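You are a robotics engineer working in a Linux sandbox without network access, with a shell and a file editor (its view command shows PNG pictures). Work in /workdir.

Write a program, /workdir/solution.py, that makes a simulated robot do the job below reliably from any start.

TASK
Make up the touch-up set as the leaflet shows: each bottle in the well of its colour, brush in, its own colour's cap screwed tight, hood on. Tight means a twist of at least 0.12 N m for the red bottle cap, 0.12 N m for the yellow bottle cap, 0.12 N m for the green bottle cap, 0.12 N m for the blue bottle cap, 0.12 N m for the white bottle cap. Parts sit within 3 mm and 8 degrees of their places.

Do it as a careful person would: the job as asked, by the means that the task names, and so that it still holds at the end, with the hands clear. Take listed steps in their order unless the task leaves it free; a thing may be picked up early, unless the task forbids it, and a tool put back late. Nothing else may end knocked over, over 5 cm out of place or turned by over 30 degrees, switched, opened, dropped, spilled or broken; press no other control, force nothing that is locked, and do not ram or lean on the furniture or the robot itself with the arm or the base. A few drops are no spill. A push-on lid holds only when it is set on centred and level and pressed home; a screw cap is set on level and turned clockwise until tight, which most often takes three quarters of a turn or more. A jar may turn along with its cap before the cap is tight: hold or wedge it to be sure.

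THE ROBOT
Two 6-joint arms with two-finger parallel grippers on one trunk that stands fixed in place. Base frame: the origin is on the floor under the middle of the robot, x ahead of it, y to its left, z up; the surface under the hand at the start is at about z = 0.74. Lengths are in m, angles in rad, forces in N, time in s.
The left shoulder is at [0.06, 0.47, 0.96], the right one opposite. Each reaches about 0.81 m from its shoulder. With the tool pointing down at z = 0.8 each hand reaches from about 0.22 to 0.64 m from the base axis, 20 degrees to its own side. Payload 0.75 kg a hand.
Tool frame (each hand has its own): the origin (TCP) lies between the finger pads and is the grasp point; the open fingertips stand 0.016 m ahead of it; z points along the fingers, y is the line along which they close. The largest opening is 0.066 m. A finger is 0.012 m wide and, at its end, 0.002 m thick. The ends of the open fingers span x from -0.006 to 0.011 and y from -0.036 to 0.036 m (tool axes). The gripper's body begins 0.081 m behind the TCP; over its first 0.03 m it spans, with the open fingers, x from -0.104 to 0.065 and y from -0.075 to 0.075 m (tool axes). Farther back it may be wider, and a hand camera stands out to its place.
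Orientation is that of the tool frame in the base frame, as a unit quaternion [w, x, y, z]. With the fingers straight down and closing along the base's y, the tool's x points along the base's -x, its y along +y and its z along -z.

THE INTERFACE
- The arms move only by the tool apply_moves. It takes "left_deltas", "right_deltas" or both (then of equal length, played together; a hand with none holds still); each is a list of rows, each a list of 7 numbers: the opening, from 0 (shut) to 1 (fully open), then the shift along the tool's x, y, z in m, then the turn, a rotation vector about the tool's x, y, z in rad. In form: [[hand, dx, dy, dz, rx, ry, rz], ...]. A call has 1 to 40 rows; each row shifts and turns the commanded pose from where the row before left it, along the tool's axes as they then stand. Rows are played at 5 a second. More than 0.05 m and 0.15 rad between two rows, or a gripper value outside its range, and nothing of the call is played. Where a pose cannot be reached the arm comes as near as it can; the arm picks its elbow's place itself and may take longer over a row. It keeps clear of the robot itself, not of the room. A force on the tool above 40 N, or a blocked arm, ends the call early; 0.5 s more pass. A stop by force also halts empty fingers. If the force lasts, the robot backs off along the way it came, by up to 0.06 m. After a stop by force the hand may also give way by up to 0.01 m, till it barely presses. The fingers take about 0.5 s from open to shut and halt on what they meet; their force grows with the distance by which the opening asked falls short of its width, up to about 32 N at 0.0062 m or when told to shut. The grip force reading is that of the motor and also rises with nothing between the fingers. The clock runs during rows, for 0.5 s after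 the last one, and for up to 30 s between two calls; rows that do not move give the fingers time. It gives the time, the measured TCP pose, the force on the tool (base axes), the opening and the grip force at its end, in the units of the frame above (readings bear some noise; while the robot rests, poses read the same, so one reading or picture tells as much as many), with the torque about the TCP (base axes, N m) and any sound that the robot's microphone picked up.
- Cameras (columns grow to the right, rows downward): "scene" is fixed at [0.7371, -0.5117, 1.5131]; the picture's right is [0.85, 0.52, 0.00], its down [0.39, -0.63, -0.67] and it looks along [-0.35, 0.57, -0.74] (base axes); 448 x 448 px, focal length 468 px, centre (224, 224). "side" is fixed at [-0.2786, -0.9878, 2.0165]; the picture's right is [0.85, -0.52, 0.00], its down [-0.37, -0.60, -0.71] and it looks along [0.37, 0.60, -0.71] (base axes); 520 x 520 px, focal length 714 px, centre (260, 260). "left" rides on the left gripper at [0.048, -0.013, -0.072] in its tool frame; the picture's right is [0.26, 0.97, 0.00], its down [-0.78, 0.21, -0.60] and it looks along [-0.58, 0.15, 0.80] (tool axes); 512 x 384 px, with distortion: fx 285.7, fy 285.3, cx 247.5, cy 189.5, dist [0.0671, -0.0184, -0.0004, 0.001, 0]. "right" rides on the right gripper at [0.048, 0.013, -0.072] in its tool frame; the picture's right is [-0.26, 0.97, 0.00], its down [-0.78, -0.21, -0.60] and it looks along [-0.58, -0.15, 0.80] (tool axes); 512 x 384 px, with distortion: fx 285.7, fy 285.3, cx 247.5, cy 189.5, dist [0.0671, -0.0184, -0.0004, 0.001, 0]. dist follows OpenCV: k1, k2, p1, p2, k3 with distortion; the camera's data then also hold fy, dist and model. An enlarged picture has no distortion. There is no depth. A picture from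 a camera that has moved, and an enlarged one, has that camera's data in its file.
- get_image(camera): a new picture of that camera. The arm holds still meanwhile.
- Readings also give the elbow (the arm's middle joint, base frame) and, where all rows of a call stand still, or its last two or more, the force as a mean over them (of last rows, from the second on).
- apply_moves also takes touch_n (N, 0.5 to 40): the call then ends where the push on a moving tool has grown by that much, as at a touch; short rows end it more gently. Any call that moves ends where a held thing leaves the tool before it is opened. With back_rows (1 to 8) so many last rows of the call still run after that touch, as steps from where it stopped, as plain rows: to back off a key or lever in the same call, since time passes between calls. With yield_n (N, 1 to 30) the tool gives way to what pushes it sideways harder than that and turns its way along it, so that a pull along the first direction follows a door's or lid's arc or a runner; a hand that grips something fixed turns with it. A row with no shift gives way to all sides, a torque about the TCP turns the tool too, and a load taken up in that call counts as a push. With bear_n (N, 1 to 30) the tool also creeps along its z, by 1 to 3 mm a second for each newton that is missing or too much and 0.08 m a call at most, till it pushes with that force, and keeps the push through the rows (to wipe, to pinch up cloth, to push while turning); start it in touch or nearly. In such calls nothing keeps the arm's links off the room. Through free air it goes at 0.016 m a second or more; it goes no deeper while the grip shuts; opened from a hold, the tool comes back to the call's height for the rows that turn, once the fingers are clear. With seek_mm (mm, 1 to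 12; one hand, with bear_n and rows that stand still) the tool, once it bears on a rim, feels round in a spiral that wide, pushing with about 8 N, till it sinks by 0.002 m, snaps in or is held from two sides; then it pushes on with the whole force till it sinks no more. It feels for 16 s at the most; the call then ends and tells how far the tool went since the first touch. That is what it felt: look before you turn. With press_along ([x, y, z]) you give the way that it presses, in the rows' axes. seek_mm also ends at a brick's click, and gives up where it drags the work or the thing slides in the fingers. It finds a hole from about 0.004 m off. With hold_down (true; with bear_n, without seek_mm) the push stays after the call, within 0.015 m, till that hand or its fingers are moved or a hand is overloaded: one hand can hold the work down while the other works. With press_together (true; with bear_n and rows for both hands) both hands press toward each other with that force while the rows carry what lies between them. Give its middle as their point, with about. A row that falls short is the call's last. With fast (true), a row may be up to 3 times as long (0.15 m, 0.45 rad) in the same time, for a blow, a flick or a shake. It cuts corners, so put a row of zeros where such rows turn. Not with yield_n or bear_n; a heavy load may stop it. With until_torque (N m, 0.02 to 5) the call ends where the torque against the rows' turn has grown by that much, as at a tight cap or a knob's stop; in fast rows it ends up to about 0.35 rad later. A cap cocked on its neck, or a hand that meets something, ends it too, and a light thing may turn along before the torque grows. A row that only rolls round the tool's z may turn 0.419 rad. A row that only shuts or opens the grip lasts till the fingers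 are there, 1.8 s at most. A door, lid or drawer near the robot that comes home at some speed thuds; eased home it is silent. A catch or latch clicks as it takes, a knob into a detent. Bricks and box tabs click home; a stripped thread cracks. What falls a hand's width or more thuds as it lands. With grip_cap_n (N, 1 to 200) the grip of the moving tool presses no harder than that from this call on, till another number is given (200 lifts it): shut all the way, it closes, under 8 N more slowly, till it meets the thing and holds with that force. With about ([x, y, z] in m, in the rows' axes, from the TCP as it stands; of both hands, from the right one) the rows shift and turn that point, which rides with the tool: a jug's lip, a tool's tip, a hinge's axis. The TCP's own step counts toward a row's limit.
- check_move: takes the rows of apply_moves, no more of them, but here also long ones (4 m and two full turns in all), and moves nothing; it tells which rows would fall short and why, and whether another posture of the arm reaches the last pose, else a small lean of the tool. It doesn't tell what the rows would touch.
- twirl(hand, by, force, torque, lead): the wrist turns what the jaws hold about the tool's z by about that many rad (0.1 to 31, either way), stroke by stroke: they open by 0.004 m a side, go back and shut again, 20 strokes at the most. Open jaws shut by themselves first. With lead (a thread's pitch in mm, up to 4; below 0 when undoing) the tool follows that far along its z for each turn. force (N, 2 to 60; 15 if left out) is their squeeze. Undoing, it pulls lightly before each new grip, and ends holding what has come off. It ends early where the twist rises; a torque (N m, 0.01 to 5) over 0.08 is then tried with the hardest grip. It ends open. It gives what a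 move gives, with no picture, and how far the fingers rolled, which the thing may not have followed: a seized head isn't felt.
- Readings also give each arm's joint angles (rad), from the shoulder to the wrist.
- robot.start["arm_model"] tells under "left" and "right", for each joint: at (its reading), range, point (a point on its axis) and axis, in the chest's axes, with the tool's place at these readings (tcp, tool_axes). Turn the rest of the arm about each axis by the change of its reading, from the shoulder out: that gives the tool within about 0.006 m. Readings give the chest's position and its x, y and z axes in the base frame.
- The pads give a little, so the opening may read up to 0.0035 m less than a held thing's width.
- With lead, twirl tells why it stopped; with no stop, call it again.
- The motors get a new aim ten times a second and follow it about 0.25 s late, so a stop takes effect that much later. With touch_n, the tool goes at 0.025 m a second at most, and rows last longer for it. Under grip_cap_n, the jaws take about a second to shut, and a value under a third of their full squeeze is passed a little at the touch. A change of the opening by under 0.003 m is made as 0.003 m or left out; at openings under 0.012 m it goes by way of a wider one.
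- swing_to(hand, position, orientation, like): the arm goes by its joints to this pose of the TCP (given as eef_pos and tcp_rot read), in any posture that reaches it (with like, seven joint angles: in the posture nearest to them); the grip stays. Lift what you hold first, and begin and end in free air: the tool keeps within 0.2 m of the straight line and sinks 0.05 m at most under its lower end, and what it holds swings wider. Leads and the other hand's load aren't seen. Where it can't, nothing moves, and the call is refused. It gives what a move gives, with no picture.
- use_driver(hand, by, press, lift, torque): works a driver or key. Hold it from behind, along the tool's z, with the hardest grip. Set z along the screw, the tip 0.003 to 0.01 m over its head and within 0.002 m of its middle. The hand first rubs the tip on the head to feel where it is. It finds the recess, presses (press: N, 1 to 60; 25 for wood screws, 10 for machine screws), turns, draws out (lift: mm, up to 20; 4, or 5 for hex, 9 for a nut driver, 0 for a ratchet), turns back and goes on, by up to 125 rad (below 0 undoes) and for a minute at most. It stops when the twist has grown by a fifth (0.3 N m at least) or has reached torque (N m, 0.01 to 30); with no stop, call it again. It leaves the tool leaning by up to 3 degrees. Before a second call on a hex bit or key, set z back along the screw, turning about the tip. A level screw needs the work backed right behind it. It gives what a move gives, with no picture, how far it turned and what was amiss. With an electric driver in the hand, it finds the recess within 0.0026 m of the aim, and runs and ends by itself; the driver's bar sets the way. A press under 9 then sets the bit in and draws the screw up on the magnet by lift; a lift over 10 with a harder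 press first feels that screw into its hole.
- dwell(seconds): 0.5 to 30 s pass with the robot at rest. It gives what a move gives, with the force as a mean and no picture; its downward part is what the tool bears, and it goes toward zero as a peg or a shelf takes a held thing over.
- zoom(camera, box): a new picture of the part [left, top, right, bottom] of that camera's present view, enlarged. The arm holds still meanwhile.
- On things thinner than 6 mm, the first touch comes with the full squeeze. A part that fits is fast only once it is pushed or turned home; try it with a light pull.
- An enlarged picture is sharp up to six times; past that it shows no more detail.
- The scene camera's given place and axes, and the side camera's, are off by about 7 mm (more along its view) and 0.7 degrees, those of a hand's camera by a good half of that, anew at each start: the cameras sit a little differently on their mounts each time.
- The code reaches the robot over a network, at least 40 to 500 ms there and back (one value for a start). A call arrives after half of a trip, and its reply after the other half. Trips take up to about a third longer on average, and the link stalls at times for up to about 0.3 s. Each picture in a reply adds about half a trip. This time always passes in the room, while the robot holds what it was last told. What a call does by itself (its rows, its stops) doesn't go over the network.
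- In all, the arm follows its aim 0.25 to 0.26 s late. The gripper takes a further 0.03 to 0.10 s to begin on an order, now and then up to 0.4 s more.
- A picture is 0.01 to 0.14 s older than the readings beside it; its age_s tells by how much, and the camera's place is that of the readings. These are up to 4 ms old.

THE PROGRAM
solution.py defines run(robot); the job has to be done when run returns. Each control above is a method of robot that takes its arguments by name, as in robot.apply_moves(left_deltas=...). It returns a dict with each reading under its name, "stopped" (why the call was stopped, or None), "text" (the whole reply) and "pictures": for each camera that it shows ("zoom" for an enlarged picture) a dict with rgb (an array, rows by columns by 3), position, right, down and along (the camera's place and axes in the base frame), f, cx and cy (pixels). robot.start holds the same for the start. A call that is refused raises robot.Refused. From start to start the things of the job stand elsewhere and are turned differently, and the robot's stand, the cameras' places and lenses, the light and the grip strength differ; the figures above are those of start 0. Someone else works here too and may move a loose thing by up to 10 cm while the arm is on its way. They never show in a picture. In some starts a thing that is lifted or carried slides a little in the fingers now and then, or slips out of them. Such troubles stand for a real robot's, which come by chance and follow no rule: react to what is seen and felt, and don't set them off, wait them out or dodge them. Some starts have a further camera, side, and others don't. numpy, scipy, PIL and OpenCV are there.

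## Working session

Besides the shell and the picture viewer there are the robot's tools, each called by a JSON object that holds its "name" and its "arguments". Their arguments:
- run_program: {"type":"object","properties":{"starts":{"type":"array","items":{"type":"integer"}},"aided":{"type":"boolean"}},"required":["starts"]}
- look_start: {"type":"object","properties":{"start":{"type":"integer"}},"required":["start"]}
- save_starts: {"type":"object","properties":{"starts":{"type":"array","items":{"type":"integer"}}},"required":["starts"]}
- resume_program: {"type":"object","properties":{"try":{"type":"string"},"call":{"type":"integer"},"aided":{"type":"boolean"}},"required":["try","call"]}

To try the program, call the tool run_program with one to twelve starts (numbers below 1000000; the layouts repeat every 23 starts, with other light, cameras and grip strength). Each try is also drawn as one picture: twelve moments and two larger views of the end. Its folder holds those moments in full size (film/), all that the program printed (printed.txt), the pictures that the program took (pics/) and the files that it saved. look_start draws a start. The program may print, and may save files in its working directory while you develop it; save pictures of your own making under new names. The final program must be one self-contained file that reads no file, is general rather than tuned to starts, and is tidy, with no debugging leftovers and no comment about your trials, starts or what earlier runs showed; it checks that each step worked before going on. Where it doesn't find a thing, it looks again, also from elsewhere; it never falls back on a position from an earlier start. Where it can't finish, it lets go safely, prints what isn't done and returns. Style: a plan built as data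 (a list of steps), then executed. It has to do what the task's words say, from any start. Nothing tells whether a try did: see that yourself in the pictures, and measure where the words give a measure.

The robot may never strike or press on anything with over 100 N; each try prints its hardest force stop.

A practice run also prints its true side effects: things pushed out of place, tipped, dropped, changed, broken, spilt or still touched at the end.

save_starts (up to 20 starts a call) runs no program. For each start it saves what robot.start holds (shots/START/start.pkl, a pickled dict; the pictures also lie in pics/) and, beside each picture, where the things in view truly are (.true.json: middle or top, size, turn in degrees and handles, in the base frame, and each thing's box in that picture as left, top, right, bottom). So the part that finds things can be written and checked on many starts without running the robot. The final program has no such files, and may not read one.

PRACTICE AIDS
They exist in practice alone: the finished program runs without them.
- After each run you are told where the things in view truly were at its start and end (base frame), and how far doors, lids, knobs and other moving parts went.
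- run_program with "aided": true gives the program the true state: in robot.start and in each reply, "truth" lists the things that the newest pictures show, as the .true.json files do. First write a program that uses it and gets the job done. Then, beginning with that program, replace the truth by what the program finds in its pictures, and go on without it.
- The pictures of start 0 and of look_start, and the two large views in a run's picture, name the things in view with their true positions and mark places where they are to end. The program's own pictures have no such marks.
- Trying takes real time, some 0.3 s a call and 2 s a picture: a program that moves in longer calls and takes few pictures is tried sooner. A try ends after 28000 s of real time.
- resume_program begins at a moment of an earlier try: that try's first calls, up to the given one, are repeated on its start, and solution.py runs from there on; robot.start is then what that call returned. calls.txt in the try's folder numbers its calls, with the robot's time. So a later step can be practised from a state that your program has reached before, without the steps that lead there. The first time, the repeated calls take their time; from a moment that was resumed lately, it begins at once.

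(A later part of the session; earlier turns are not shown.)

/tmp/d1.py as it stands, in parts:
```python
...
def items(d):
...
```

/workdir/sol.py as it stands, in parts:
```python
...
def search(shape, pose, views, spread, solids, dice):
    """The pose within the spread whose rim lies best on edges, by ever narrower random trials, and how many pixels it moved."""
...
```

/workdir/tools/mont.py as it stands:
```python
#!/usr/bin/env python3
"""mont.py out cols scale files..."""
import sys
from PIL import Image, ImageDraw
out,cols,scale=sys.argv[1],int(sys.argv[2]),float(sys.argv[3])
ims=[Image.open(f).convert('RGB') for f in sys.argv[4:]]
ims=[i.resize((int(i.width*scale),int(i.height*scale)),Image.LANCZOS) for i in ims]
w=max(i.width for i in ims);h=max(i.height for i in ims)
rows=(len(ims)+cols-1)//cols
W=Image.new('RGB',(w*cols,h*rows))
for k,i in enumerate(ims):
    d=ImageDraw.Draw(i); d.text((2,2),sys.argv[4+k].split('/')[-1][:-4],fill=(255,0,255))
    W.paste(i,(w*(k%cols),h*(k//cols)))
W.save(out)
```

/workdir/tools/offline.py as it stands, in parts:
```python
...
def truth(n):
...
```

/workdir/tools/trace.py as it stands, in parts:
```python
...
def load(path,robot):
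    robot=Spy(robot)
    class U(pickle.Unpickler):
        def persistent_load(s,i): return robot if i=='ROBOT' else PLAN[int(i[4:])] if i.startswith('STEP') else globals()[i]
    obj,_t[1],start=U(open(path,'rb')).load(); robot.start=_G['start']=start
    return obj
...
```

View /workdir/runs/028_start241/film.png

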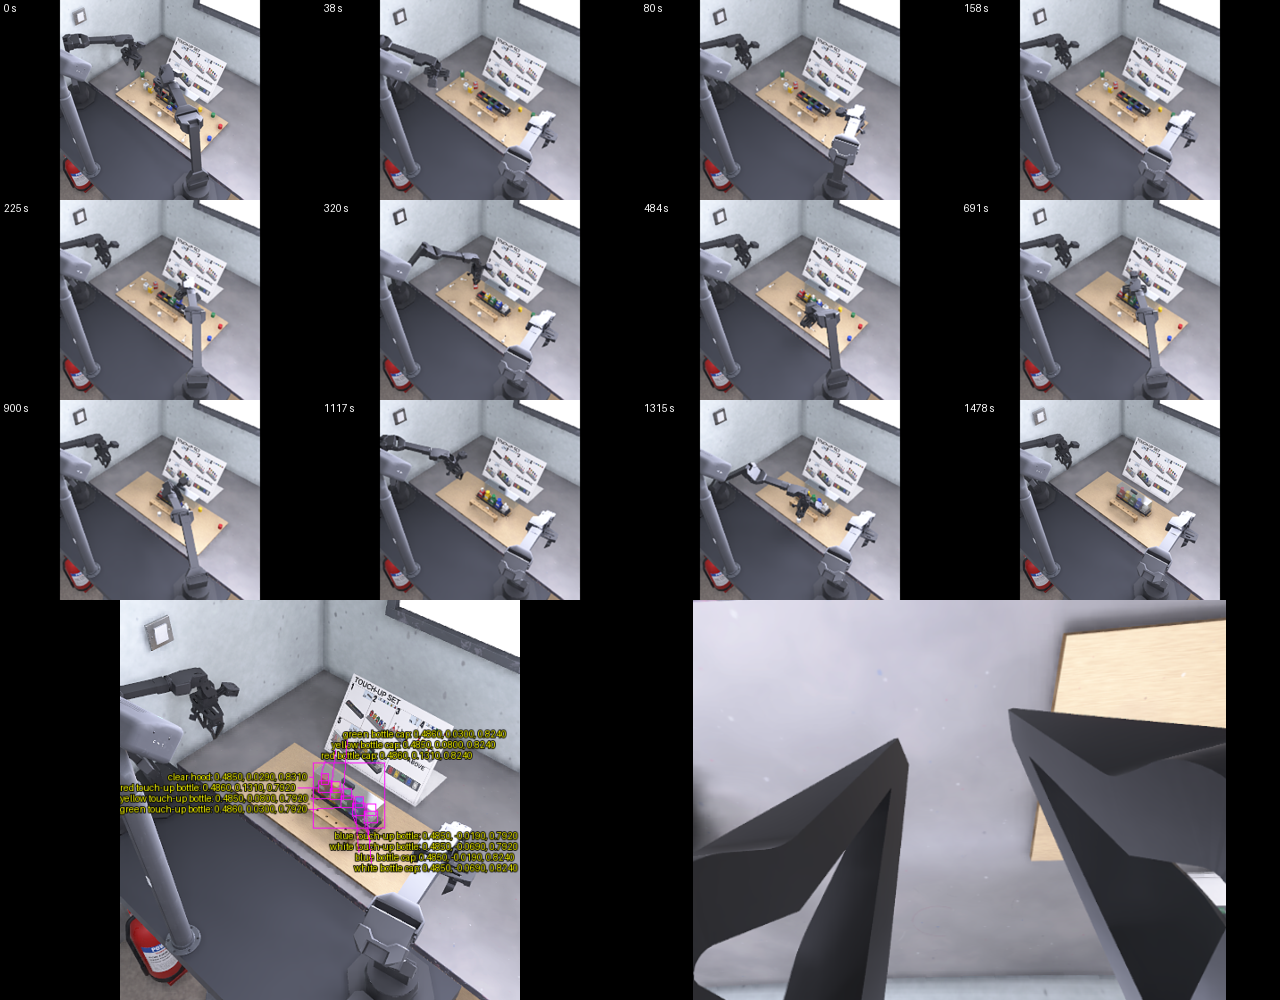

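```bash
cd /workdir && python3 tools/mont.py /tmp/m.png 3 1 runs/028_start241/tr/0169.jpg runs/028_start241/tr/0170.jpg runs/028_start241/tr/0171.jpg runs/028_start241/tr/0172.jpg runs/028_start241/tr/0173.jpg; grep -h "load hood\|locate hood\|take hood" runs/02[78]_start*/log.txt | cut -c1-170 | sed 's/cpu[0-9]*//' | head -120
```

```text
[675 1583s ] pic 157 locate hood 0.84 125 0.78 [ 0.3 -0.2 -0.2 -0.  -0.   0.1] | true-est [-4.8  0.9 -0.2] yaw -90 tilt 0
[678 1588s ] take hood width 49.5 of 50.0 open 66
[681 1592s ] pic 158 load hood 0.63 140 2 [ 0.4 -0.9  1.2 -0.   0.   0.1] | true-est [-5.6  0.6  0.6] yaw -90 tilt 0
[684 1596s ] pic 160 load hood 0.67 140 2 [-0.1 -0.1  0.2 -0.1  0.  -0.2] | true-est [-5.4  0.7  0.9] yaw -90 tilt 1
[693 1609s ] pic 161 locate hood 0.71 127 0.59 [ 0.2 -0.5  0.1  0.   0.   0.1] | true-est [-4.8  0.9 -0.1] yaw -91 tilt 0
[624 1184s ] pic 135 locate hood 0.90 128 0.84 [-0.1  0.2 -0.   0.  -0.  -0.2] | true-est [ 3.5 -2.1 -0.5] yaw 91 tilt 0
[627 1188s ] take hood width 49.5 of 50.0 open 66
[630 1192s ] pic 136 load hood 0.87 145 1 [-1.   0.6 -0.8  0.2  0.  -0.1] | true-est [ 3.8 -2.1  0.2] yaw 91 tilt 1
[633 1195s ] pic 138 load hood 0.87 144 1 [ 0.1  0.1 -0.1  0.  -0.  -0. ] | true-est [ 3.  -1.6 -0. ] yaw 91 tilt 1
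[642 1205s ] pic 139 locate hood 1.00 120 1.00 [ 1.3  0.6  0.2 -0.  -0.  -0.2] | true-est [ 4.  -1.3 -0.2] yaw 90 tilt 0
[670 1444s ] pic 163 locate hood 1.00 120 1.00 [ 1.2 -1.   0.1  0.  -0.   0.1] | true-est [-0.8  1.6 -0.4] yaw -94 tilt 0
[673 1449s ] take hood width 49.5 of 50.0 open 66
[676 1452s ] pic 164 load hood 0.90 143 1 [ 1.3  1.   1.4 -0.2 -0.  -0.5] | true-est [-0.7  0.8  1.2] yaw -90 tilt 1
[679 1455s ] pic 166 load hood 0.78 142 1 [ 0.1  0.1 -0.3 -0.  -0.  -0.1] | true-est [-0.3  0.7  0.3] yaw -90 tilt 1
[688 1466s ] pic 167 locate hood 0.99 120 0.97 [ 0.2 -1.  -0.   0.  -0.   0.5] | true-est [-0.4  1.1  0. ] yaw -90 tilt 0
[532 1277s ] pic 110 locate hood 1.00 113 1.00 [ 0.7  1.1 -1.   0.  -0.3  0.2] | true-est [ 2.4 -4.3  0.4] yaw -90 tilt 0
[535 1282s ] take hood width 49.6 of 50.0 open 66
[538 1286s ] pic 111 load hood 0.94 143 1 [ 1.2  0.1  1.4  0.  -0.1 -0.1] | true-est [ 2.6 -4.3  0.5] yaw -90 tilt 1
[541 1290s ] pic 113 load hood 0.95 142 1 [-0.1  0.   0.1  0.   0.  -0. ] | true-est [ 2.2 -4.4  0.6] yaw -90 tilt 1
[550 1302s ] pic 114 locate hood 1.00 112 1.00 [-0.2  1.7 -0.4 -0.  -0.2  0.3] | true-est [ 3.1 -4.1  0.4] yaw -90 tilt 0
[561 1223s ] pic 117 locate hood 0.82 117 0.76 [ 1.6 -0.4 -0.1  0.   0.  -0.1] | true-est [-7.4 -4.3 -0.2] yaw -90 tilt 0
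[564 1227s ] take hood width 49.7 of 50.0 open 66
[567 1231s ] pic 118 load hood 0.74 145 1 [ 0.7  0.6  0.5 -0.3 -0.  -0.3] | true-est [-7.2 -3.4  0.3] yaw -90 tilt 0
[570 1234s ] pic 120 load hood 0.93 146 1 [-0.   0.1  0.1 -0.1  0.  -0. ] | true-est [-7.  -3.3  0.4] yaw -91 tilt 1
[579 1246s ] pic 121 locate hood 0.80 119 0.73 [-0.4 -0.5  0.3  0.   0.  -0.1] | true-est [-7.4 -3.2 -0.3] yaw -90 tilt 0
[742 1601s ] pic 199 locate hood 1.00 120 1.00 [ 0.8 -0.9  0.1 -0.  -0.1 -0.4] | true-est [-6.6  6.1 -0.8] yaw -90 tilt 0
[745 1606s ] take hood width 49.6 of 50.0 open 66
[748 1610s ] pic 200 load hood 0.87 147 1 [-2.1 -0.1 -1.3 -0.1  0.1  0.1] | true-est [-5.3  5.6  0.1] yaw -90 tilt 1
[751 1614s ] pic 202 load hood 0.88 146 1 [ 0.2 -0.1 -0.3  0.   0.  -0. ] | true-est [-5.9  5.8 -0.2] yaw -90 tilt 1
[760 1627s ] pic 203 locate hood 1.00 114 1.00 [-0.1 -0.8  0.1 -0.  -0.1 -0. ] | true-est [-6.2  5.6 -0.2] yaw -90 tilt 0
[537 1180s ] pic 121 locate hood 0.77 130 0.70 [-0.7 -0.8 -0.9 -0.   0.  -0.4] | true-est [11.3 -0.5  0.1] yaw -90 tilt 0
[540 1184s ] take hood width 49.3 of 50.0 open 66
[543 1188s ] pic 122 load hood 0.94 135 1 [-0.2  0.4 -0.   0.1  0.   0.2] | true-est [11.2  0.8  0.7] yaw -89 tilt 1
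[546 1191s ] pic 124 load hood 0.98 136 1 [-0.   0.1  0.1 -0.1  0.   0. ] | true-est [10.1  0.9  0.4] yaw -89 tilt 1
[555 1203s ] pic 125 locate hood 1.00 129 0.99 [-1.9 -2.   0.1  0.1  0.  -0.1] | true-est [10.4  0.5 -0.2] yaw -90 tilt 0
[720 1466s ] pic 168 locate hood 0.60 114 0.47 [ 0.1 -1.9  0.2  0.  -0.  -0.4] | true-est [ 1.5 21.4  4.9] yaw -178 tilt 13
[723 1471s ] take hood width 49.6 of 50.0 open 66
[726 1476s ] pic 169 load hood 0.46 151 2 [-0.3 -0.1 -2.5 -0.   0.   0.1] | true-est [13.  12.6  2.8] yaw 121 tilt 20
[733 1491s ] pic 170 locate hood 0.34 108 0.25 [ 17.3  11.7   0.3   0.1   0.  -29.8] | true-est [-13.2  -2.3 -21.8] yaw 119 tilt 90
[735 1493s ] pic 171 locate hood 0.60 86 0.33 [ 76.2  27.3   0.7   0.1   0.  -31.1] | true-est [-72.  -17.9 -22.3] yaw 119 tilt 90
[737 1497s ] pic 172 locate hood 0.53 113 0.46 [16.4 -0.4  0.3  0.   0.   0.2] | true-est [-88.4 -17.5 -22.5] yaw 119 tilt 90
[739 1500s ] pic 173 locate hood 0.58 109 0.44 [26.3 -2.3  0.1 -0.  -0.   5.3] | true-est [-98.3 -15.7 -22.4] yaw 119 tilt 90
[741 1502s ] pic 174 locate hood 0.62 131 0.43 [-8.   0.2  0.1 -0.   0.  -5.1] | true-est [-90.3 -15.8 -22.4] yaw 119 tilt 90
[743 1505s ] pic 175 locate hood 0.60 127 0.39 [-3.3  1.3  0.1 -0.   0.  -0.2] | true-est [-87.  -17.1 -22.5] yaw 119 tilt 90
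[746 1509s ] take hood width 0.0 of 50.0 open 66
[754 1524s ] pic 176 locate hood 0.23 281 0.20 [-5.4 -2.6 -0.  -0.  -0.  -0.2] | true-est [-164.1 -105.7  -33. ] yaw 119 tilt 90
[895 1828s ] pic 221 locate hood 0.22 292 0.19 [-11.7   0.3  -0.5   0.    0.   -2. ] | true-est [-156.9 -109.1  -32.6] yaw 119 tilt 90
[973 2015s ] pic 243 locate hood 0.17 285 0.15 [-8.6  0.4 -0.3 -0.   0.   1.1] | true-est [-160.1 -109.2  -32.8] yaw 119 tilt 90
[1098 2260s ] pic 288 locate hood 0.17 289 0.14 [-7.9  0.3 -0.3  0.   0.  -0.3] | true-est [-160.9 -109.   -32.8] yaw 119 tilt 90
[1237 2563s ] pic 332 locate hood 0.20 290 0.16 [-9.8  0.1 -0.7  0.  -0.  -1.6] | true-est [-159.  -108.7  -32.4] yaw 119 tilt 90
[710 1469s ] pic 157 locate hood 1.00 122 1.00 [-0.1 -0.1 -1.   0.  -0.1 -0.1] | true-est [ 2.3  0.4 -0. ] yaw -90 tilt 0
[713 1474s ] take hood width 49.6 of 50.0 open 66
[716 1477s ] pic 158 load hood 0.87 147 1 [ 0.4  0.7  0.7  0.  -0.   0. ] | true-est [ 2.1 -1.1 -0.4] yaw -90 tilt 1
[719 1481s ] pic 160 load hood 0.93 145 1 [-0.1  0.4  0.3  0.  -0.   0. ] | true-est [ 2.1 -0.4  0.1] yaw -90 tilt 1
[728 1492s ] pic 161 locate hood 1.00 126 1.00 [-0.1  0.7  0.  -0.   0.  -0.1] | true-est [ 2.3  0.7 -0.1] yaw -90 tilt 0
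[628 1401s ] pic 142 locate hood 0.80 127 0.76 [-0.4  0.4 -0.8  0.   0.  -0.5] | true-est [-3.  -0.5 -0.1] yaw -90 tilt 0
[631 1405s ] take hood width 49.6 of 50.0 open 66
[634 1409s ] pic 143 load hood 0.72 145 1 [ 0.2 -0.1  0.3  0.3 -0.   0.4] | true-est [-2.8  0.1 -0.3] yaw -89 tilt 1
[637 1412s ] pic 145 load hood 0.92 144 1 [-0.   0.   0.2 -0.   0.  -0. ] | true-est [-3.  -0.1 -0.3] yaw -89 tilt 1
[646 1424s ] pic 146 locate hood 0.86 128 0.80 [ 0.3 -0.7  0.2  0.1  0.   0. ] | true-est [-3.5 -0.6 -0.2] yaw -90 tilt 0
[627 1236s ] pic 113 locate hood 1.00 139 1.00 [-1.3 -0.5 -0.4  0.  -0.  -0. ] | true-est [2.1 4.9 0.2] yaw -90 tilt 0
[630 1241s ] take hood width 49.4 of 50.0 open 66
[633 1244s ] pic 114 load hood 0.52 137 2 [-0.7 -0.5  1.2  0.  -0.  -0. ] | true-est [2.3 3.4 2.1] yaw -89 tilt 1
[636 1248s ] pic 116 load hood 0.92 141 1 [ 1.5  0.5 -0.3 -0.1 -0.   0.2] | true-est [1.1 4.1 1.1] yaw -90 tilt 1
[645 1260s ] pic 117 locate hood 1.00 127 0.99 [-0.2 -1.2 -0.2  0.   0.  -0.1] | true-est [1.6 3.8 0.2] yaw -90 tilt 0
[570 1231s ] pic 123 locate hood 1.00 118 1.00 [ 1.5 -1.6 -0.9  0.  -0.1  0.2] | true-est [-4.2  7.8  0.3] yaw -90 tilt 0
[573 1235s ] take hood width 49.7 of 50.0 open 66
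[576 1239s ] pic 124 load hood 0.92 144 1 [-1.7 -0.2  0.7 -0.1  0.   0. ] | true-est [-4.4  7.  -0.4] yaw -91 tilt 0
[579 1242s ] pic 126 load hood 0.91 143 1 [-0.1  0.   0.1 -0.   0.   0. ] | true-est [-4.4  7.1  0.1] yaw -90 tilt 1
[588 1253s ] pic 127 locate hood 1.00 113 1.00 [ 1.2 -2.  -0.  -0.  -0.   0.3] | true-est [-4.1  7.4  0. ] yaw -90 tilt 0
[539 1144s ] pic 120 locate hood 1.00 124 1.00 [ 0.6 -0.4 -0.7 -0.  -0.1 -0. ] | true-est [3.  3.  0.4] yaw -90 tilt 0
[542 1148s ] take hood width 49.4 of 50.0 open 66
[545 1151s ] pic 121 load hood 0.70 149 1 [-1.6 -0.1 -2.8 -0.   0.  -0.1] | true-est [ 4.2  2.6 -1. ] yaw -90 tilt 0
[548 1154s ] pic 123 load hood 0.89 134 1 [-0.7 -0.3  1.7 -0.   0.1 -0.1] | true-est [3.8 3.2 0.5] yaw -90 tilt 0
[557 1166s ] pic 124 locate hood 1.00 123 1.00 [-0.3 -0.2 -0.2  0.  -0.1 -0.2] | true-est [2.9 2.9 0.2] yaw -90 tilt 0
[634 1443s ] pic 140 locate hood 0.92 122 0.89 [ 1.9 -1.5 -0.2 -0.  -0.   0. ] | true-est [ 1.6  4.9 -0.7] yaw -90 tilt 0
[637 1448s ] take hood width 49.5 of 50.0 open 66
[640 1452s ] pic 141 load hood 0.86 145 1 [-0.   0.1  0.9  0.2  0.   0.3] | true-est [2.4 5.  0.8] yaw -90 tilt 0
[643 1455s ] pic 143 load hood 0.74 145 1 [-0.1  0.   0.2 -0.   0.  -0. ] | true-est [1.8 4.3 0.8] yaw -90 tilt 0
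[652 1467s ] pic 144 locate hood 0.74 124 0.63 [ 0.1 -0.9  0.2  0.  -0.   0.5] | true-est [ 1.7  4.5 -0.2] yaw -90 tilt 0
[596 1264s ] pic 139 locate hood 1.00 117 1.00 [-0.5  0.7 -0.6  0.  -0.1 -0. ] | true-est [ 0.9 -1.6  0.3] yaw -90 tilt 0
[599 1268s ] take hood width 49.6 of 50.0 open 66
[602 1271s ] pic 140 load hood 0.94 141 1 [-0.2  0.3  1.3 -0.1 -0.   0.2] | true-est [-0.7 -2.7  0.6] yaw -90 tilt 1
[605 1275s ] pic 142 load hood 0.94 143 1 [-0.1  0.1  0.2 -0.  -0.   0. ] | true-est [ 0.3 -2.6  0.2] yaw -89 tilt 1
[614 1286s ] pic 143 locate hood 1.00 115 1.00 [-0.4  2.  -0.1 -0.  -0.   0.4] | true-est [ 0.8 -2.2  0.1] yaw -90 tilt 0
[557 1253s ] pic 121 locate hood 1.00 113 1.00 [ 1.9  0.5 -0.7  0.  -0.2  0.1] | true-est [-0.4 -4.2 -0. ] yaw -90 tilt 0
[560 1258s ] take hood width 49.5 of 50.0 open 66
[563 1261s ] pic 122 load hood 0.89 139 1 [-1.5 -0.3 -0.1 -0.1  0.1  0.1] | true-est [-0.8 -3.7  0.9] yaw -90 tilt 1
[566 1265s ] pic 124 load hood 0.90 139 1 [-0. -0. -0.  0. -0. -0.] | true-est [-0.7 -3.1  0.7] yaw -90 tilt 1
[574 1276s ] pic 125 load hood 0.87 148 1 [ 1.6  0.1 -3.1  0.1  0.  -0.1] | true-est [-2.1 -3.5 -3. ] yaw -89 tilt 3
[577 1279s ] pic 127 load hood 0.86 150 1 [ 0.1 -0.  -0.2 -0.  -0.   0. ] | true-est [-2.3 -3.2 -3.5] yaw -90 tilt 3
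[586 1291s ] pic 128 locate hood 0.98 110 0.92 [ 1.  -0.8  0.2 -0.   0.   0.1] | true-est [-0.3 -3.9 -0.2] yaw -90 tilt 0
[666 1446s ] pic 169 locate hood 0.98 117 0.97 [ 0.5  1.4  0.1  0.   0.1 -0.2] | true-est [ 4.5  0.3 -0.2] yaw -90 tilt 0
[669 1450s ] take hood width 49.6 of 50.0 open 66
[672 1454s ] pic 170 load hood 0.98 112 1 [-5.4  0.   7.9  0.   0.1 -0.1] | true-est [ 4.  -0.8 10.7] yaw -90 tilt 1
[675 1458s ] pic 172 load hood 0.94 112 1 [-0.6 -0.1  1.2  0.   0.  -0. ] | true-est [ 3.7  0.1 11.8] yaw -90 tilt 0
[684 1472s ] pic 173 locate hood 0.85 99 0.46 [ 4.5 -0.5  0.5 -0.   0.3 -0.8] | true-est [ 0.4 -0.3 17.4] yaw -91 tilt 0
[559 1200s ] pic 119 locate hood 1.00 108 1.00 [ 1.3 -0.9 -0.6  0.  -0.3 -0.1] | true-est [ 1.9  0.9 -0.5] yaw -90 tilt 0
[562 1205s ] take hood width 49.6 of 50.0 open 66
[565 1208s ] pic 120 load hood 0.91 131 1 [-0.1 -0.6 -0.2  0.   0.  -0.1] | true-est [2.7 1.1 0.9] yaw -90 tilt 1
[568 1212s ] pic 122 load hood 0.89 132 1 [ 0.  -0.1 -0.1 -0.  -0.   0. ] | true-est [2.4 0.9 0.4] yaw -90 tilt 1
[577 1223s ] pic 123 locate hood 0.99 106 0.94 [-0.  -1.1  0.2 -0.  -0.   0.4] | true-est [ 2.9  0.5 -0.2] yaw -90 tilt 0
[549 1150s ] pic 114 locate hood 1.00 114 1.00 [ 1.4 -1.2 -1.2  0.4  0.1 -0. ] | true-est [1.6 6.4 0.7] yaw 179 tilt 0
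[552 1154s ] take hood width 49.5 of 50.0 open 66
[555 1159s ] pic 115 load hood 0.97 133 1 [ 0.7 -0.1  1.8 -0.  -0.  -0.4] | true-est [-0.   6.1  1.5] yaw 91 tilt 0
[562 1172s ] pic 116 locate hood 1.00 121 1.00 [ 0.9 -0.5 -1.6 -0.  -0.1 -0.6] | true-est [1.6 4.5 1.1] yaw 90 tilt 0
[565 1176s ] take hood width 49.5 of 50.0 open 66
[568 1181s ] pic 117 load hood 0.82 141 1 [-0.8  0.3 -1.1 -0.1  0.  -0.2] | true-est [-0.5  7.2  0.3] yaw 90 tilt 1
[571 1183s ] pic 119 load hood 0.72 141 1 [-0.1  0.   0.1 -0.   0.  -0.1] | true-est [-0.7  6.2  1.1] yaw 90 tilt 1
[580 1195s ] pic 120 locate hood 1.00 121 1.00 [ 0.9 -1.1 -0.2  0.  -0.1  0. ] | true-est [-1.1  6.6  0.2] yaw 90 tilt 0
[574 1178s ] pic 124 locate hood 1.00 112 1.00 [-0.4  1.2 -0.2  0.  -0.1 -0.1] | true-est [-0.1 -3.9 -0.3] yaw -90 tilt 0
[577 1183s ] take hood width 49.6 of 50.0 open 66
[580 1186s ] pic 125 load hood 0.97 138 1 [ 1.2  0.2  1.3  0.  -0.1  0. ] | true-est [-0.3 -3.5 -0.2] yaw -90 tilt 1
[583 1190s ] pic 127 load hood 0.97 136 1 [-0.1 -0.   0.3  0.   0.  -0. ] | true-est [ 0.1 -2.8  0.7] yaw -90 tilt 1
[592 1200s ] pic 128 locate hood 1.00 115 1.00 [-0.6  2.1  0.1 -0.  -0.   0. ] | true-est [ 0.3 -3.6 -0.1] yaw -90 tilt 0
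[613 1351s ] pic 140 locate hood 0.82 110 0.78 [ 2.6 28.4 -0.2 -0.   0.  -1.6] | true-est [-1.3  1.4 -0. ] yaw -92 tilt 0
[615 1359s ] pic 141 locate hood 1.00 112 1.00 [-0.   0.6 -0.3  0.  -0.1 -0.6] | true-est [-1.2  0.8  0.3] yaw -92 tilt 0
[618 1364s ] take hood width 49.6 of 50.0 open 66
[621 1368s ] pic 142 load hood 0.68 141 2 [-1.6 -0.1 -1.   0.2  0.1 -0.3] | true-est [-1.2 -0.3  0.1] yaw -89 tilt 1
[624 1372s ] pic 144 load hood 0.85 116 2 [-11.1   0.1  15.3   0.1   0.2  -0.1] | true-est [ 1.1  0.  18.7] yaw -90 tilt 1
```

View /tmp/m.png

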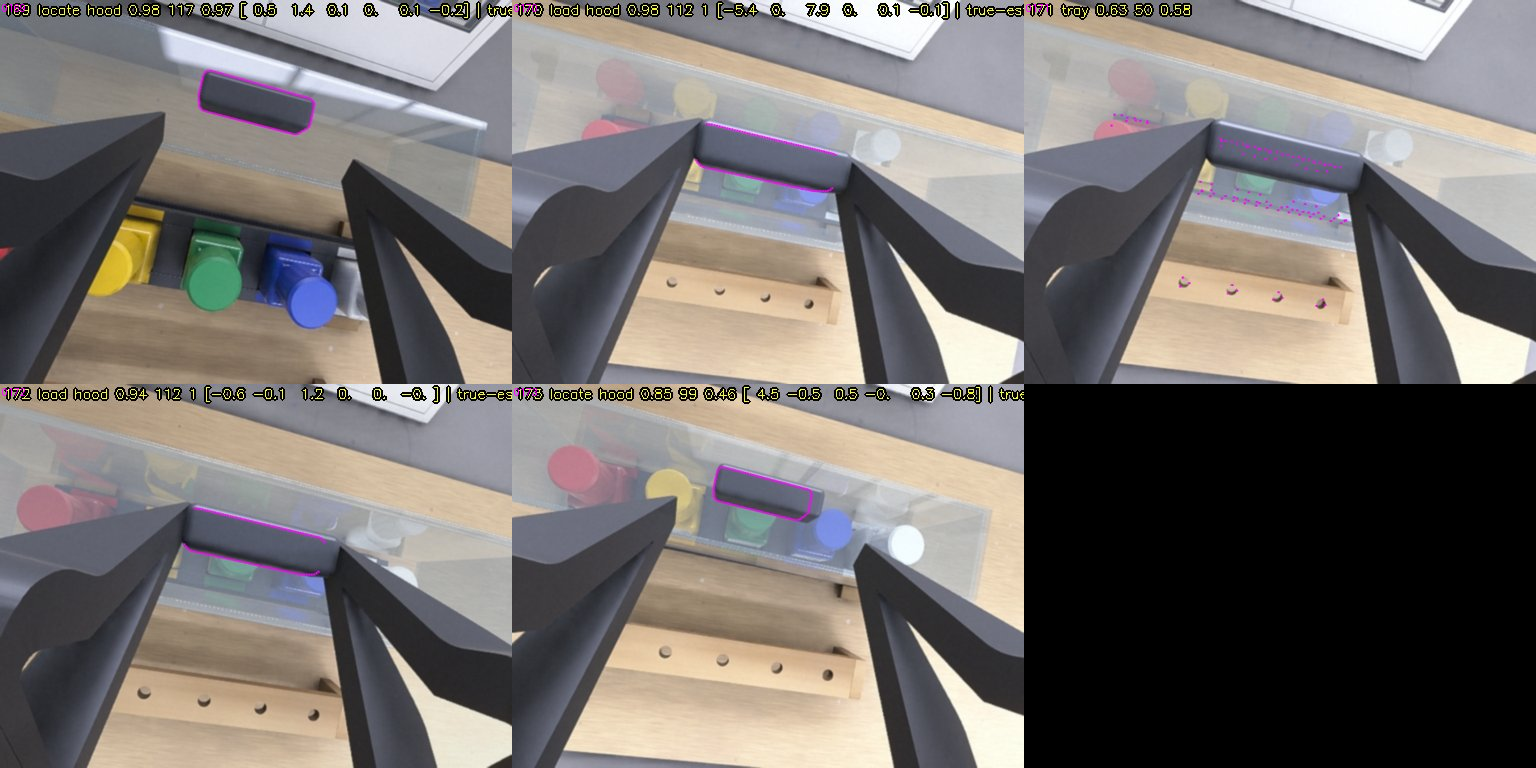

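```bash
cd /workdir && tail -32 runs/028_start247/log.txt | cut -c1-200; cat > /tmp/br.py <<'P'
import pickle,sys,numpy as np
def recs(p):
    f=open(p,'rb')
    while True:
        try: yield pickle.load(f)
        except EOFError: return
for d in sys.argv[1:]:
    wells={}
    last={}
    for n,t,tr in recs(d+'/truth.pkl'):
        for o in tr:
            if 'brush' in o['name'] and 'centre' in o and abs(o['centre'][2]-0.806)<0.003:
                wells[round((o['centre'][1]-0.03)/0.05)]=(n,np.round(o['centre'],3).tolist(),o['tilt'])
            elif 'centre' in o and 'brush' not in o['name']: last[o['name']]=(n,o['centre'],o['tilt'])
    print(d,len(wells),[(v[0],v[1][2],v[2]) for k,v in sorted(wells.items())], 'cap tilts',[v[2] for k,v in last.items() if 'cap' in k])
P
python3 /tmp/br.py runs/028_start*
```

```text
[582 1266s cpu241] steer z 14 miss [-1.8  0.5  1.5] F [ 1.  -0.8  3. ]
[583 1268s cpu241] steer z 3 miss [-1.4 -0.9  2.1] F [-1.5  1.1  1.7]
[583 1268s cpu241] cap [-1.1 -1.   0.6]
[583 1268s cpu241] cap [-1.1 -1.   0.6]
[583 1268s cpu241] cap [-1.1 -1.   0.6]
[586 1270s cpu241] pic 138 locate red cap 0.90 103 0.87 [-0.2  0.1 -0.1 -0.2 -0.1  0.3] | true-est [0.1 0.4 0.2] yaw 91 tilt 0
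[588 1275s cpu241] pic 139 locate red cap 0.73 91 0.68 [-0.2  0.1 -0.3 -0.1  0.1  0. ] | true-est [0.4 0.3 0.5] yaw 91 tilt 0
[588 1275s cpu241] strokes left 28 tilt 0
[591 1284s cpu241] stroke 202 of 202.5 None w 24.6 T [0.   0.01 0.04] F [ 2.1 -1.1 -1.9] h 4.5
[595 1300s cpu242] stroke 203 of 202.5 None w 24.2 T [0.23 0.38 0.05] F [ 7.3 -6.4  0.2] h 3.2
[599 1317s cpu242] stroke 203 of 202.5 None w 23.8 T [0.15 0.43 0.08] F [ 6.1 -6.7  0.9] h 1.8
[603 1333s cpu242] stroke 175 of 202.5 stopped in row 24 (left hand): the torqu w 24.0 T [ 0.08  0.   -0.04] F [ 1.3 -1.3  0.6] h 0.5
[608 1343s cpu242] stroke 6 of 45.0 stopped in row 4 (left hand): the torque w 24.4 T [ 0.11  0.09 -0.26] F [ 3.6 -2.2  7.4] h -0.0
[611 1347s cpu242] step hood on
[611 1347s cpu242] plan hood 13.4 left w50 tilt45>45 to [0.487 0.03  0.813] checks 4
[613 1351s cpu243] pic 140 locate hood 0.82 110 0.78 [ 2.6 28.4 -0.2 -0.   0.  -1.6] | true-est [-1.3  1.4 -0. ] yaw -92 tilt 0
[613 1351s cpu243] plan hood 12.0 left w50 tilt30>30 to [0.487 0.03  0.813] checks 4
[615 1359s cpu243] pic 141 locate hood 1.00 112 1.00 [-0.   0.6 -0.3  0.  -0.1 -0.6] | true-est [-1.2  0.8  0.3] yaw -92 tilt 0
[617 1362s cpu243] at grip [ 1.  -0.5  0.3 -0.1  0.   0.5]
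[618 1364s cpu243] take hood width 49.6 of 50.0 open 66
[621 1368s cpu244] pic 142 load hood 0.68 141 2 [-1.6 -0.1 -1.   0.2  0.1 -0.3] | true-est [-1.2 -0.3  0.1] yaw -89 tilt 1
[622 1368s cpu245] pic 143 tray 0.75 66 0.70
[623 1372s cpu245] steer z 40 miss [-2.9 -0.9 -4.7] F [ 0.8 -1.6  0.4]
[624 1372s cpu245] pic 144 load hood 0.85 116 2 [-11.1   0.1  15.3   0.1   0.2  -0.1] | true-est [ 1.1  0.  18.7] yaw -90 tilt 1
[625 1374s cpu245] steer z 38 miss [-1.6  0.6 -5. ] F [  7.7 -10.5  -2.2]
[626 1376s cpu245] steer z 29 miss [ 0.1 -0.5 -2. ] F [ 5.7 -9.3 -3.8]
[627 1377s cpu245] steer z 19 miss [-1.4  1.1 -2.5] F [ 1.5 -1.4  1.2]
[628 1379s cpu245] steer z 19 miss [-2.3  1.3 -4.4] F [-5.8  7.9 -1.6]
[629 1381s cpu245] steer z 12 miss [-0.3  1.7 -3.5] F [-7.6  9.4 -2.1]
[630 1382s cpu245] steer z -1 miss [2.2 1.6 1.1] F [ 2.9 -5.4 11.7]
[633 1385s cpu245] pic 145 locate hood 0.60 94 0.46 [ 0.9 -0.3  0.1 -0.  -0.  -0.5] | true-est [-1.   0.6 -0.1] yaw -90 tilt 0
[634 1392s cpu245] END rss 302
runs/028_start230 5 [(588, 0.806, 0), (588, 0.806, 0), (588, 0.806, 0), (588, 0.806, 0), (588, 0.806, 0)] cap tilts [0, 0, 0, 0, 0]
runs/028_start233 5 [(557, 0.806, 0), (557, 0.806, 0), (557, 0.806, 0), (557, 0.806, 0), (557, 0.806, 0)] cap tilts [0, 0, 0, 0, 0]
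runs/028_start235 5 [(652, 0.806, 0), (652, 0.806, 0), (652, 0.806, 0), (652, 0.806, 0), (652, 0.806, 0)] cap tilts [0, 0, 0, 0, 0]
runs/028_start238 5 [(614, 0.806, 0), (614, 0.806, 0), (614, 0.806, 0), (614, 0.806, 0), (614, 0.806, 0)] cap tilts [0, 0, 0, 0, 0]
runs/028_start239 5 [(586, 0.806, 0), (586, 0.806, 0), (586, 0.806, 0), (586, 0.806, 0), (586, 0.806, 0)] cap tilts [0, 0, 0, 0, 0]
runs/028_start241 5 [(684, 0.806, 0), (684, 0.806, 0), (684, 0.806, 0), (684, 0.806, 0), (684, 0.806, 0)] cap tilts [0, 0, 0, 0, 0]
runs/028_start244 5 [(577, 0.806, 0), (577, 0.806, 0), (577, 0.806, 0), (577, 0.806, 0), (577, 0.806, 0)] cap tilts [0, 0, 0, 0, 0]
runs/028_start245 5 [(580, 0.806, 0), (580, 0.806, 0), (580, 0.806, 0), (580, 0.806, 0), (580, 0.806, 0)] cap tilts [0, 0, 0, 0, 0]
runs/028_start246 5 [(592, 0.806, 0), (592, 0.806, 0), (592, 0.806, 0), (592, 0.806, 0), (592, 0.806, 0)] cap tilts [0, 0, 0, 0, 0]
runs/028_start247 5 [(633, 0.806, 0), (633, 0.806, 0), (633, 0.806, 0), (633, 0.806, 0), (633, 0.806, 0)] cap tilts [0, 0, 0, 0, 0]
runs/028_start249 5 [(600, 0.806, 0), (600, 0.806, 0), (600, 0.806, 0), (600, 0.806, 0), (600, 0.806, 0)] cap tilts [0, 0, 0, 0, 0]
runs/028_start250 5 [(626, 0.806, 0), (626, 0.806, 0), (626, 0.806, 0), (626, 0.806, 0), (626, 0.806, 0)] cap tilts [0, 0, 0, 0, 0]
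```

```bash
cd /workdir && for d in runs/028_start*; do echo "== $d"; grep -c "steer" $d/log.txt; grep "load \|locate " $d/log.txt | python3 -c "
import sys,re,numpy as np
for l in sys.stdin:
    m=re.search(r'pic (\d+) (load|locate) (.*?) (\d\.\d\d) (\d+) (\S+) \[(.*?)\] \| true-est \[(.*?)\] yaw (\S+) tilt (\S+)',l)
    if not m: continue
    e=np.array(m[8].split(),float)
    if float(m[4])<0.56 or abs(e[2])>3: print('  ',l.strip()[:190])
"; done
```

```text
== runs/028_start230
61
   [276 623s cpu239] pic 78 load brush 0.77 77 2 [-1.3  0.   7.1 -0.8  5.6  1.4] | true-est [-3.   5.   4.3] yaw 176 tilt 84
   [308 679s cpu243] pic 87 locate green bottle 0.00 0 0.00 [ 1.6 -2.4  0.3 -0.9  0.4  2.7] | true-est [-4.9  7.1 -0.2] yaw -90 tilt 0
   [517 1116s cpu251] pic 111 locate red bottle 0.00 0 0.00 [0. 0. 0. 0. 0. 0.] | true-est [-8.6  8.2 -0.4] yaw -90 tilt 0
   [523 1120s cpu252] pic 114 locate red bottle 0.00 0 0.00 [0. 0. 0. 0. 0. 0.] | true-est [-7.6  8.2 -0.4] yaw -90 tilt 0
   [529 1126s cpu252] pic 117 locate red bottle 0.00 0 0.00 [ 0.1 -0.4  0.3 -0.1 -0.1 -0.5] | true-est [-7.7  8.6 -0.7] yaw -91 tilt 0
   [535 1130s cpu252] pic 120 locate red bottle 0.00 0 0.00 [0. 0. 0. 0. 0. 0.] | true-est [-7.6  8.2 -0.4] yaw -91 tilt 0
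== runs/028_start233
55
== runs/028_start235
78
== runs/028_start238
52
   [171 302s cpu63] pic 50 locate brush 0.03 80 0.07 [ 1.5  1.  -0.   0.  -0.   3.3] | true-est [ 57.7 -73.3   0.1] yaw -135 tilt 90
   [173 306s cpu65] pic 51 locate brush 0.14 43 0.13 [ 58.6 -63.6  -2.    7.8   4.3  28.8] | true-est [ 0.6 -8.7  2.1] yaw -135 tilt 90
   [181 324s cpu66] pic 53 locate green cap 0.23 180 0.23 [-4.6 -3.2 -0.   0.   0.  -0. ] | true-est [  91.8 -301.7  -64. ] yaw 32 tilt 0
   [181 324s cpu66] pic 54 locate green cap 0.27 191 0.25 [-3.8  0.  -0.1  0.  -0.   0.1] | true-est [  91.  -304.9  -58.9] yaw 32 tilt 0
   [259 518s cpu158] pic 85 locate yellow bottle 0.00 0 0.00 [0. 0. 0. 0. 0. 0.] | true-est [-3.4 -1.6  0.1] yaw -90 tilt 0
   [267 560s cpu189] pic 87 locate brush 0.08 96 0.10 [-20.   27.   -2.9  -4.4   6.7  17.4] | true-est [15.8  6.7  0.7] yaw -116 tilt 82
   [269 564s cpu191] pic 88 locate brush 0.68 84 0.41 [ -3.7  32.    2.9   1.3  -7.7 -35.7] | true-est [-0.5  1.7 -5.2] yaw -116 tilt 82
   [318 681s cpu232] pic 102 locate brush 0.83 128 0.68 [-1.3 -1.3  2.2  6.2  2.8  2.5] | true-est [ 1.9 -1.9 -3.1] yaw 26 tilt 90
   [464 962s cpu240] pic 124 locate yellow bottle 0.00 0 0.00 [-1.3 -0.9 -0.2 -0.4 -0.4  0.9] | true-est [-0.1 -1.6  0.3] yaw -90 tilt 0
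   [560 1165s cpu245] pic 136 locate red bottle 0.00 0 0.00 [0. 0. 0. 0. 0. 0.] | true-est [-0.1 -1.2  0.3] yaw -90 tilt 0
== runs/028_start239
70
   [231 462s cpu115] pic 72 locate yellow bottle 0.00 0 0.00 [0. 0. 0. 0. 0. 0.] | true-est [ 1.  -3.1 -0.1] yaw -90 tilt 0
   [522 1155s cpu203] pic 118 locate red bottle 0.00 0 0.00 [0. 0. 0. 0. 0. 0.] | true-est [ 2.4 -2.3  0.4] yaw -92 tilt 0
   [577 1279s cpu207] pic 127 load hood 0.86 150 1 [ 0.1 -0.  -0.2 -0.  -0.   0. ] | true-est [-2.3 -3.2 -3.5] yaw -90 tilt 3
== runs/028_start241
76
   [212 423s cpu81] pic 62 locate blue bottle 0.00 0 0.00 [0. 0. 0. 0. 0. 0.] | true-est [3.4 1.9 0. ] yaw -90 tilt 0
   [262 584s cpu156] pic 76 locate white bottle 0.00 0 0.00 [0. 0. 0. 0. 0. 0.] | true-est [ 6.1  0.9 -0.3] yaw -90 tilt 0
   [417 930s cpu179] pic 103 locate yellow bottle 0.00 0 0.00 [ 1.1 -0.3 -0.   0.   0.  -1.9] | true-est [ 5.8 -0.3  0.2] yaw -91 tilt 0
   [480 1059s cpu181] pic 118 locate white cap 0.12 62 0.05 [-6.6 -1.1 -0.1  0.  -0.  -0.3] | true-est [73.2 -7.1 -0.5] yaw -136 tilt 0
   [482 1062s cpu182] pic 119 locate white cap 0.13 32 0.13 [28.  15.7  0.2 -0.   0.  -0.4] | true-est [ 38.5 -23.8  -0.7] yaw -136 tilt 0
   [489 1076s cpu183] pic 121 locate white cap 0.24 185 0.16 [-5.9 -2.  -0.2  0.   0.  -0.1] | true-est [-61.6  96.5 -63.9] yaw -136 tilt 0
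   [489 1076s cpu183] pic 122 locate white cap 0.20 146 0.15 [-3.5 -5.9 -0.3  0.  -0.   0. ] | true-est [-64.  100.4 -58.7] yaw -136 tilt 0
   [550 1194s cpu202] pic 149 locate red bottle 0.00 0 0.00 [0. 0. 0. 0. 0. 0.] | true-est [7.1 0.8 0. ] yaw -91 tilt 0
   [556 1200s cpu203] pic 152 locate red bottle 0.00 0 0.00 [0. 0. 0. 0. 0. 0.] | true-est [7.1 0.8 0. ] yaw -91 tilt 0
   [562 1206s cpu203] pic 155 locate red bottle 0.00 0 0.00 [0. 0. 0. 0. 0. 0.] | true-est [7.1 0.8 0. ] yaw -90 tilt 0
   [672 1454s cpu209] pic 170 load hood 0.98 112 1 [-5.4  0.   7.9  0.   0.1 -0.1] | true-est [ 4.  -0.8 10.7] yaw -90 tilt 1
   [675 1458s cpu210] pic 172 load hood 0.94 112 1 [-0.6 -0.1  1.2  0.   0.  -0. ] | true-est [ 3.7  0.1 11.8] yaw -90 tilt 0
   [684 1472s cpu210] pic 173 locate hood 0.85 99 0.46 [ 4.5 -0.5  0.5 -0.   0.3 -0.8] | true-est [ 0.4 -0.3 17.4] yaw -91 tilt 0
== runs/028_start244
64
   [256 516s cpu136] pic 74 locate yellow bottle 0.00 0 0.00 [0. 0. 0. 0. 0. 0.] | true-est [ 2.5  1.  -0.4] yaw -90 tilt 0
   [272 554s cpu153] pic 79 locate white bottle 0.00 0 0.00 [0. 0. 0. 0. 0. 0.] | true-est [3.  1.  0.2] yaw -90 tilt 0
   [428 890s cpu186] pic 104 locate yellow bottle 0.00 0 0.00 [0. 0. 0. 0. 0. 0.] | true-est [ 3.5  1.  -0.4] yaw -90 tilt 0
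   [525 1109s cpu190] pic 116 locate red bottle 0.00 0 0.00 [ 1.9  1.2 -0.3 -0.   0.2 -0.4] | true-est [ 2.1 -1.2  0.5] yaw -91 tilt 0
== runs/028_start245
52
   [209 389s cpu106] pic 64 locate yellow bottle 0.00 0 0.00 [0. 0. 0. 0. 0. 0.] | true-est [-1.   5.2 -0.3] yaw -90 tilt 0
   [325 671s cpu168] pic 89 locate blue bottle 0.00 0 0.00 [-0.2  0.4 -0.1 -0.2 -0.   0.2] | true-est [-0.8  7.2 -0.3] yaw -90 tilt 0
== runs/028_start246
55
   [98 168s cpu36] pic 32 locate blue bottle 0.24 131 0.22 [-3.1  2.8 -0.1 -0.   0.   1.1] | true-est [ 2.  26.2 -0.3] yaw -87 tilt 0
   [201 357s cpu73] pic 58 locate green bottle 0.00 0 0.00 [0. 0. 0. 0. 0. 0.] | true-est [-1.3 -4.6 -0.4] yaw -90 tilt 0
   [313 631s cpu173] pic 89 locate red bottle 0.00 0 0.00 [0. 0. 0. 0. 0. 0.] | true-est [-0.3 -3.1  0. ] yaw -90 tilt 0
   [533 1078s cpu182] pic 118 locate red bottle 0.00 0 0.00 [0. 0. 0. 0. 0. 0.] | true-est [ 1.7 -4.1  0. ] yaw -90 tilt 0
   [539 1083s cpu182] pic 121 locate red bottle 0.00 0 0.00 [0. 0. 0. 0. 0. 0.] | true-est [ 1.7 -3.1  0. ] yaw -90 tilt 0
== runs/028_start247
79
   [275 624s cpu204] pic 82 locate brush 0.81 108 0.72 [-2.8 -1.7  1.6  3.  -4.9 -0.5] | true-est [ 1.4  2.3 -3.6] yaw -61 tilt 105
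   [314 714s cpu226] pic 91 load brush 1.00 85 1 [-0.7 -0.1 -0.4  0.   2.4  0.1] | true-est [-1.1  1.1  3.2] yaw -1 tilt 88
   [624 1372s cpu245] pic 144 load hood 0.85 116 2 [-11.1   0.1  15.3   0.1   0.2  -0.1] | true-est [ 1.1  0.  18.7] yaw -90 tilt 1
== runs/028_start249
52
   [104 189s cpu44] pic 34 locate blue bottle 0.11 159 0.11 [ 3.1 -5.3 -0.   0.   0.  -2.7] | true-est [  3.1 -22.1  -0.5] yaw 30 tilt 0
   [225 446s cpu109] pic 66 locate blue bottle 0.00 0 0.00 [0. 0. 0. 0. 0. 0.] | true-est [-7.9 -1.1  0.1] yaw -90 tilt 0
   [282 614s cpu217] pic 82 locate white bottle 0.00 0 0.00 [0. 0. 0. 0. 0. 0.] | true-est [-8.2 -0.8 -0.2] yaw -90 tilt 0
   [442 959s cpu253] pic 108 locate yellow bottle 0.00 0 0.00 [0. 0. 0. 0. 0. 0.] | true-est [-7.4  1.4 -0.3] yaw -90 tilt 0
   [548 1201s cpu258] pic 120 locate red bottle 0.00 0 0.00 [0. 0. 0. 0. 0. 0.] | true-est [-6.8  0.8 -0.1] yaw -90 tilt 0
== runs/028_start250
82
   [251 469s cpu105] pic 75 locate yellow bottle 0.00 0 0.00 [0. 0. 0. 0. 0. 0.] | true-est [-4.2 -0.6 -0.3] yaw -90 tilt 0
   [261 509s cpu131] pic 78 locate brush 0.91 102 0.75 [-0.7 -0.7 -2.5 -0.1 -7.2  1. ] | true-est [-6.5  0.4  3.1] yaw 89 tilt 90
   [273 530s cpu134] pic 80 locate brush 0.53 76 0.51 [  4.  -10.4  -2.9   6.8  -5.1 -14.9] | true-est [-6.2  1.  -2.1] yaw -103 tilt 74
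   [285 554s cpu140] pic 85 locate white bottle 0.00 0 0.00 [0. 0. 0. 0. 0. 0.] | true-est [-6.1 -0.8  0.2] yaw -90 tilt 0
   [448 885s cpu171] pic 111 locate yellow bottle 0.00 0 0.00 [ 0.3 -0.8 -0.9  0.5 -1.3 -2.6] | true-est [-5.6  1.1  0.6] yaw -90 tilt 0
```

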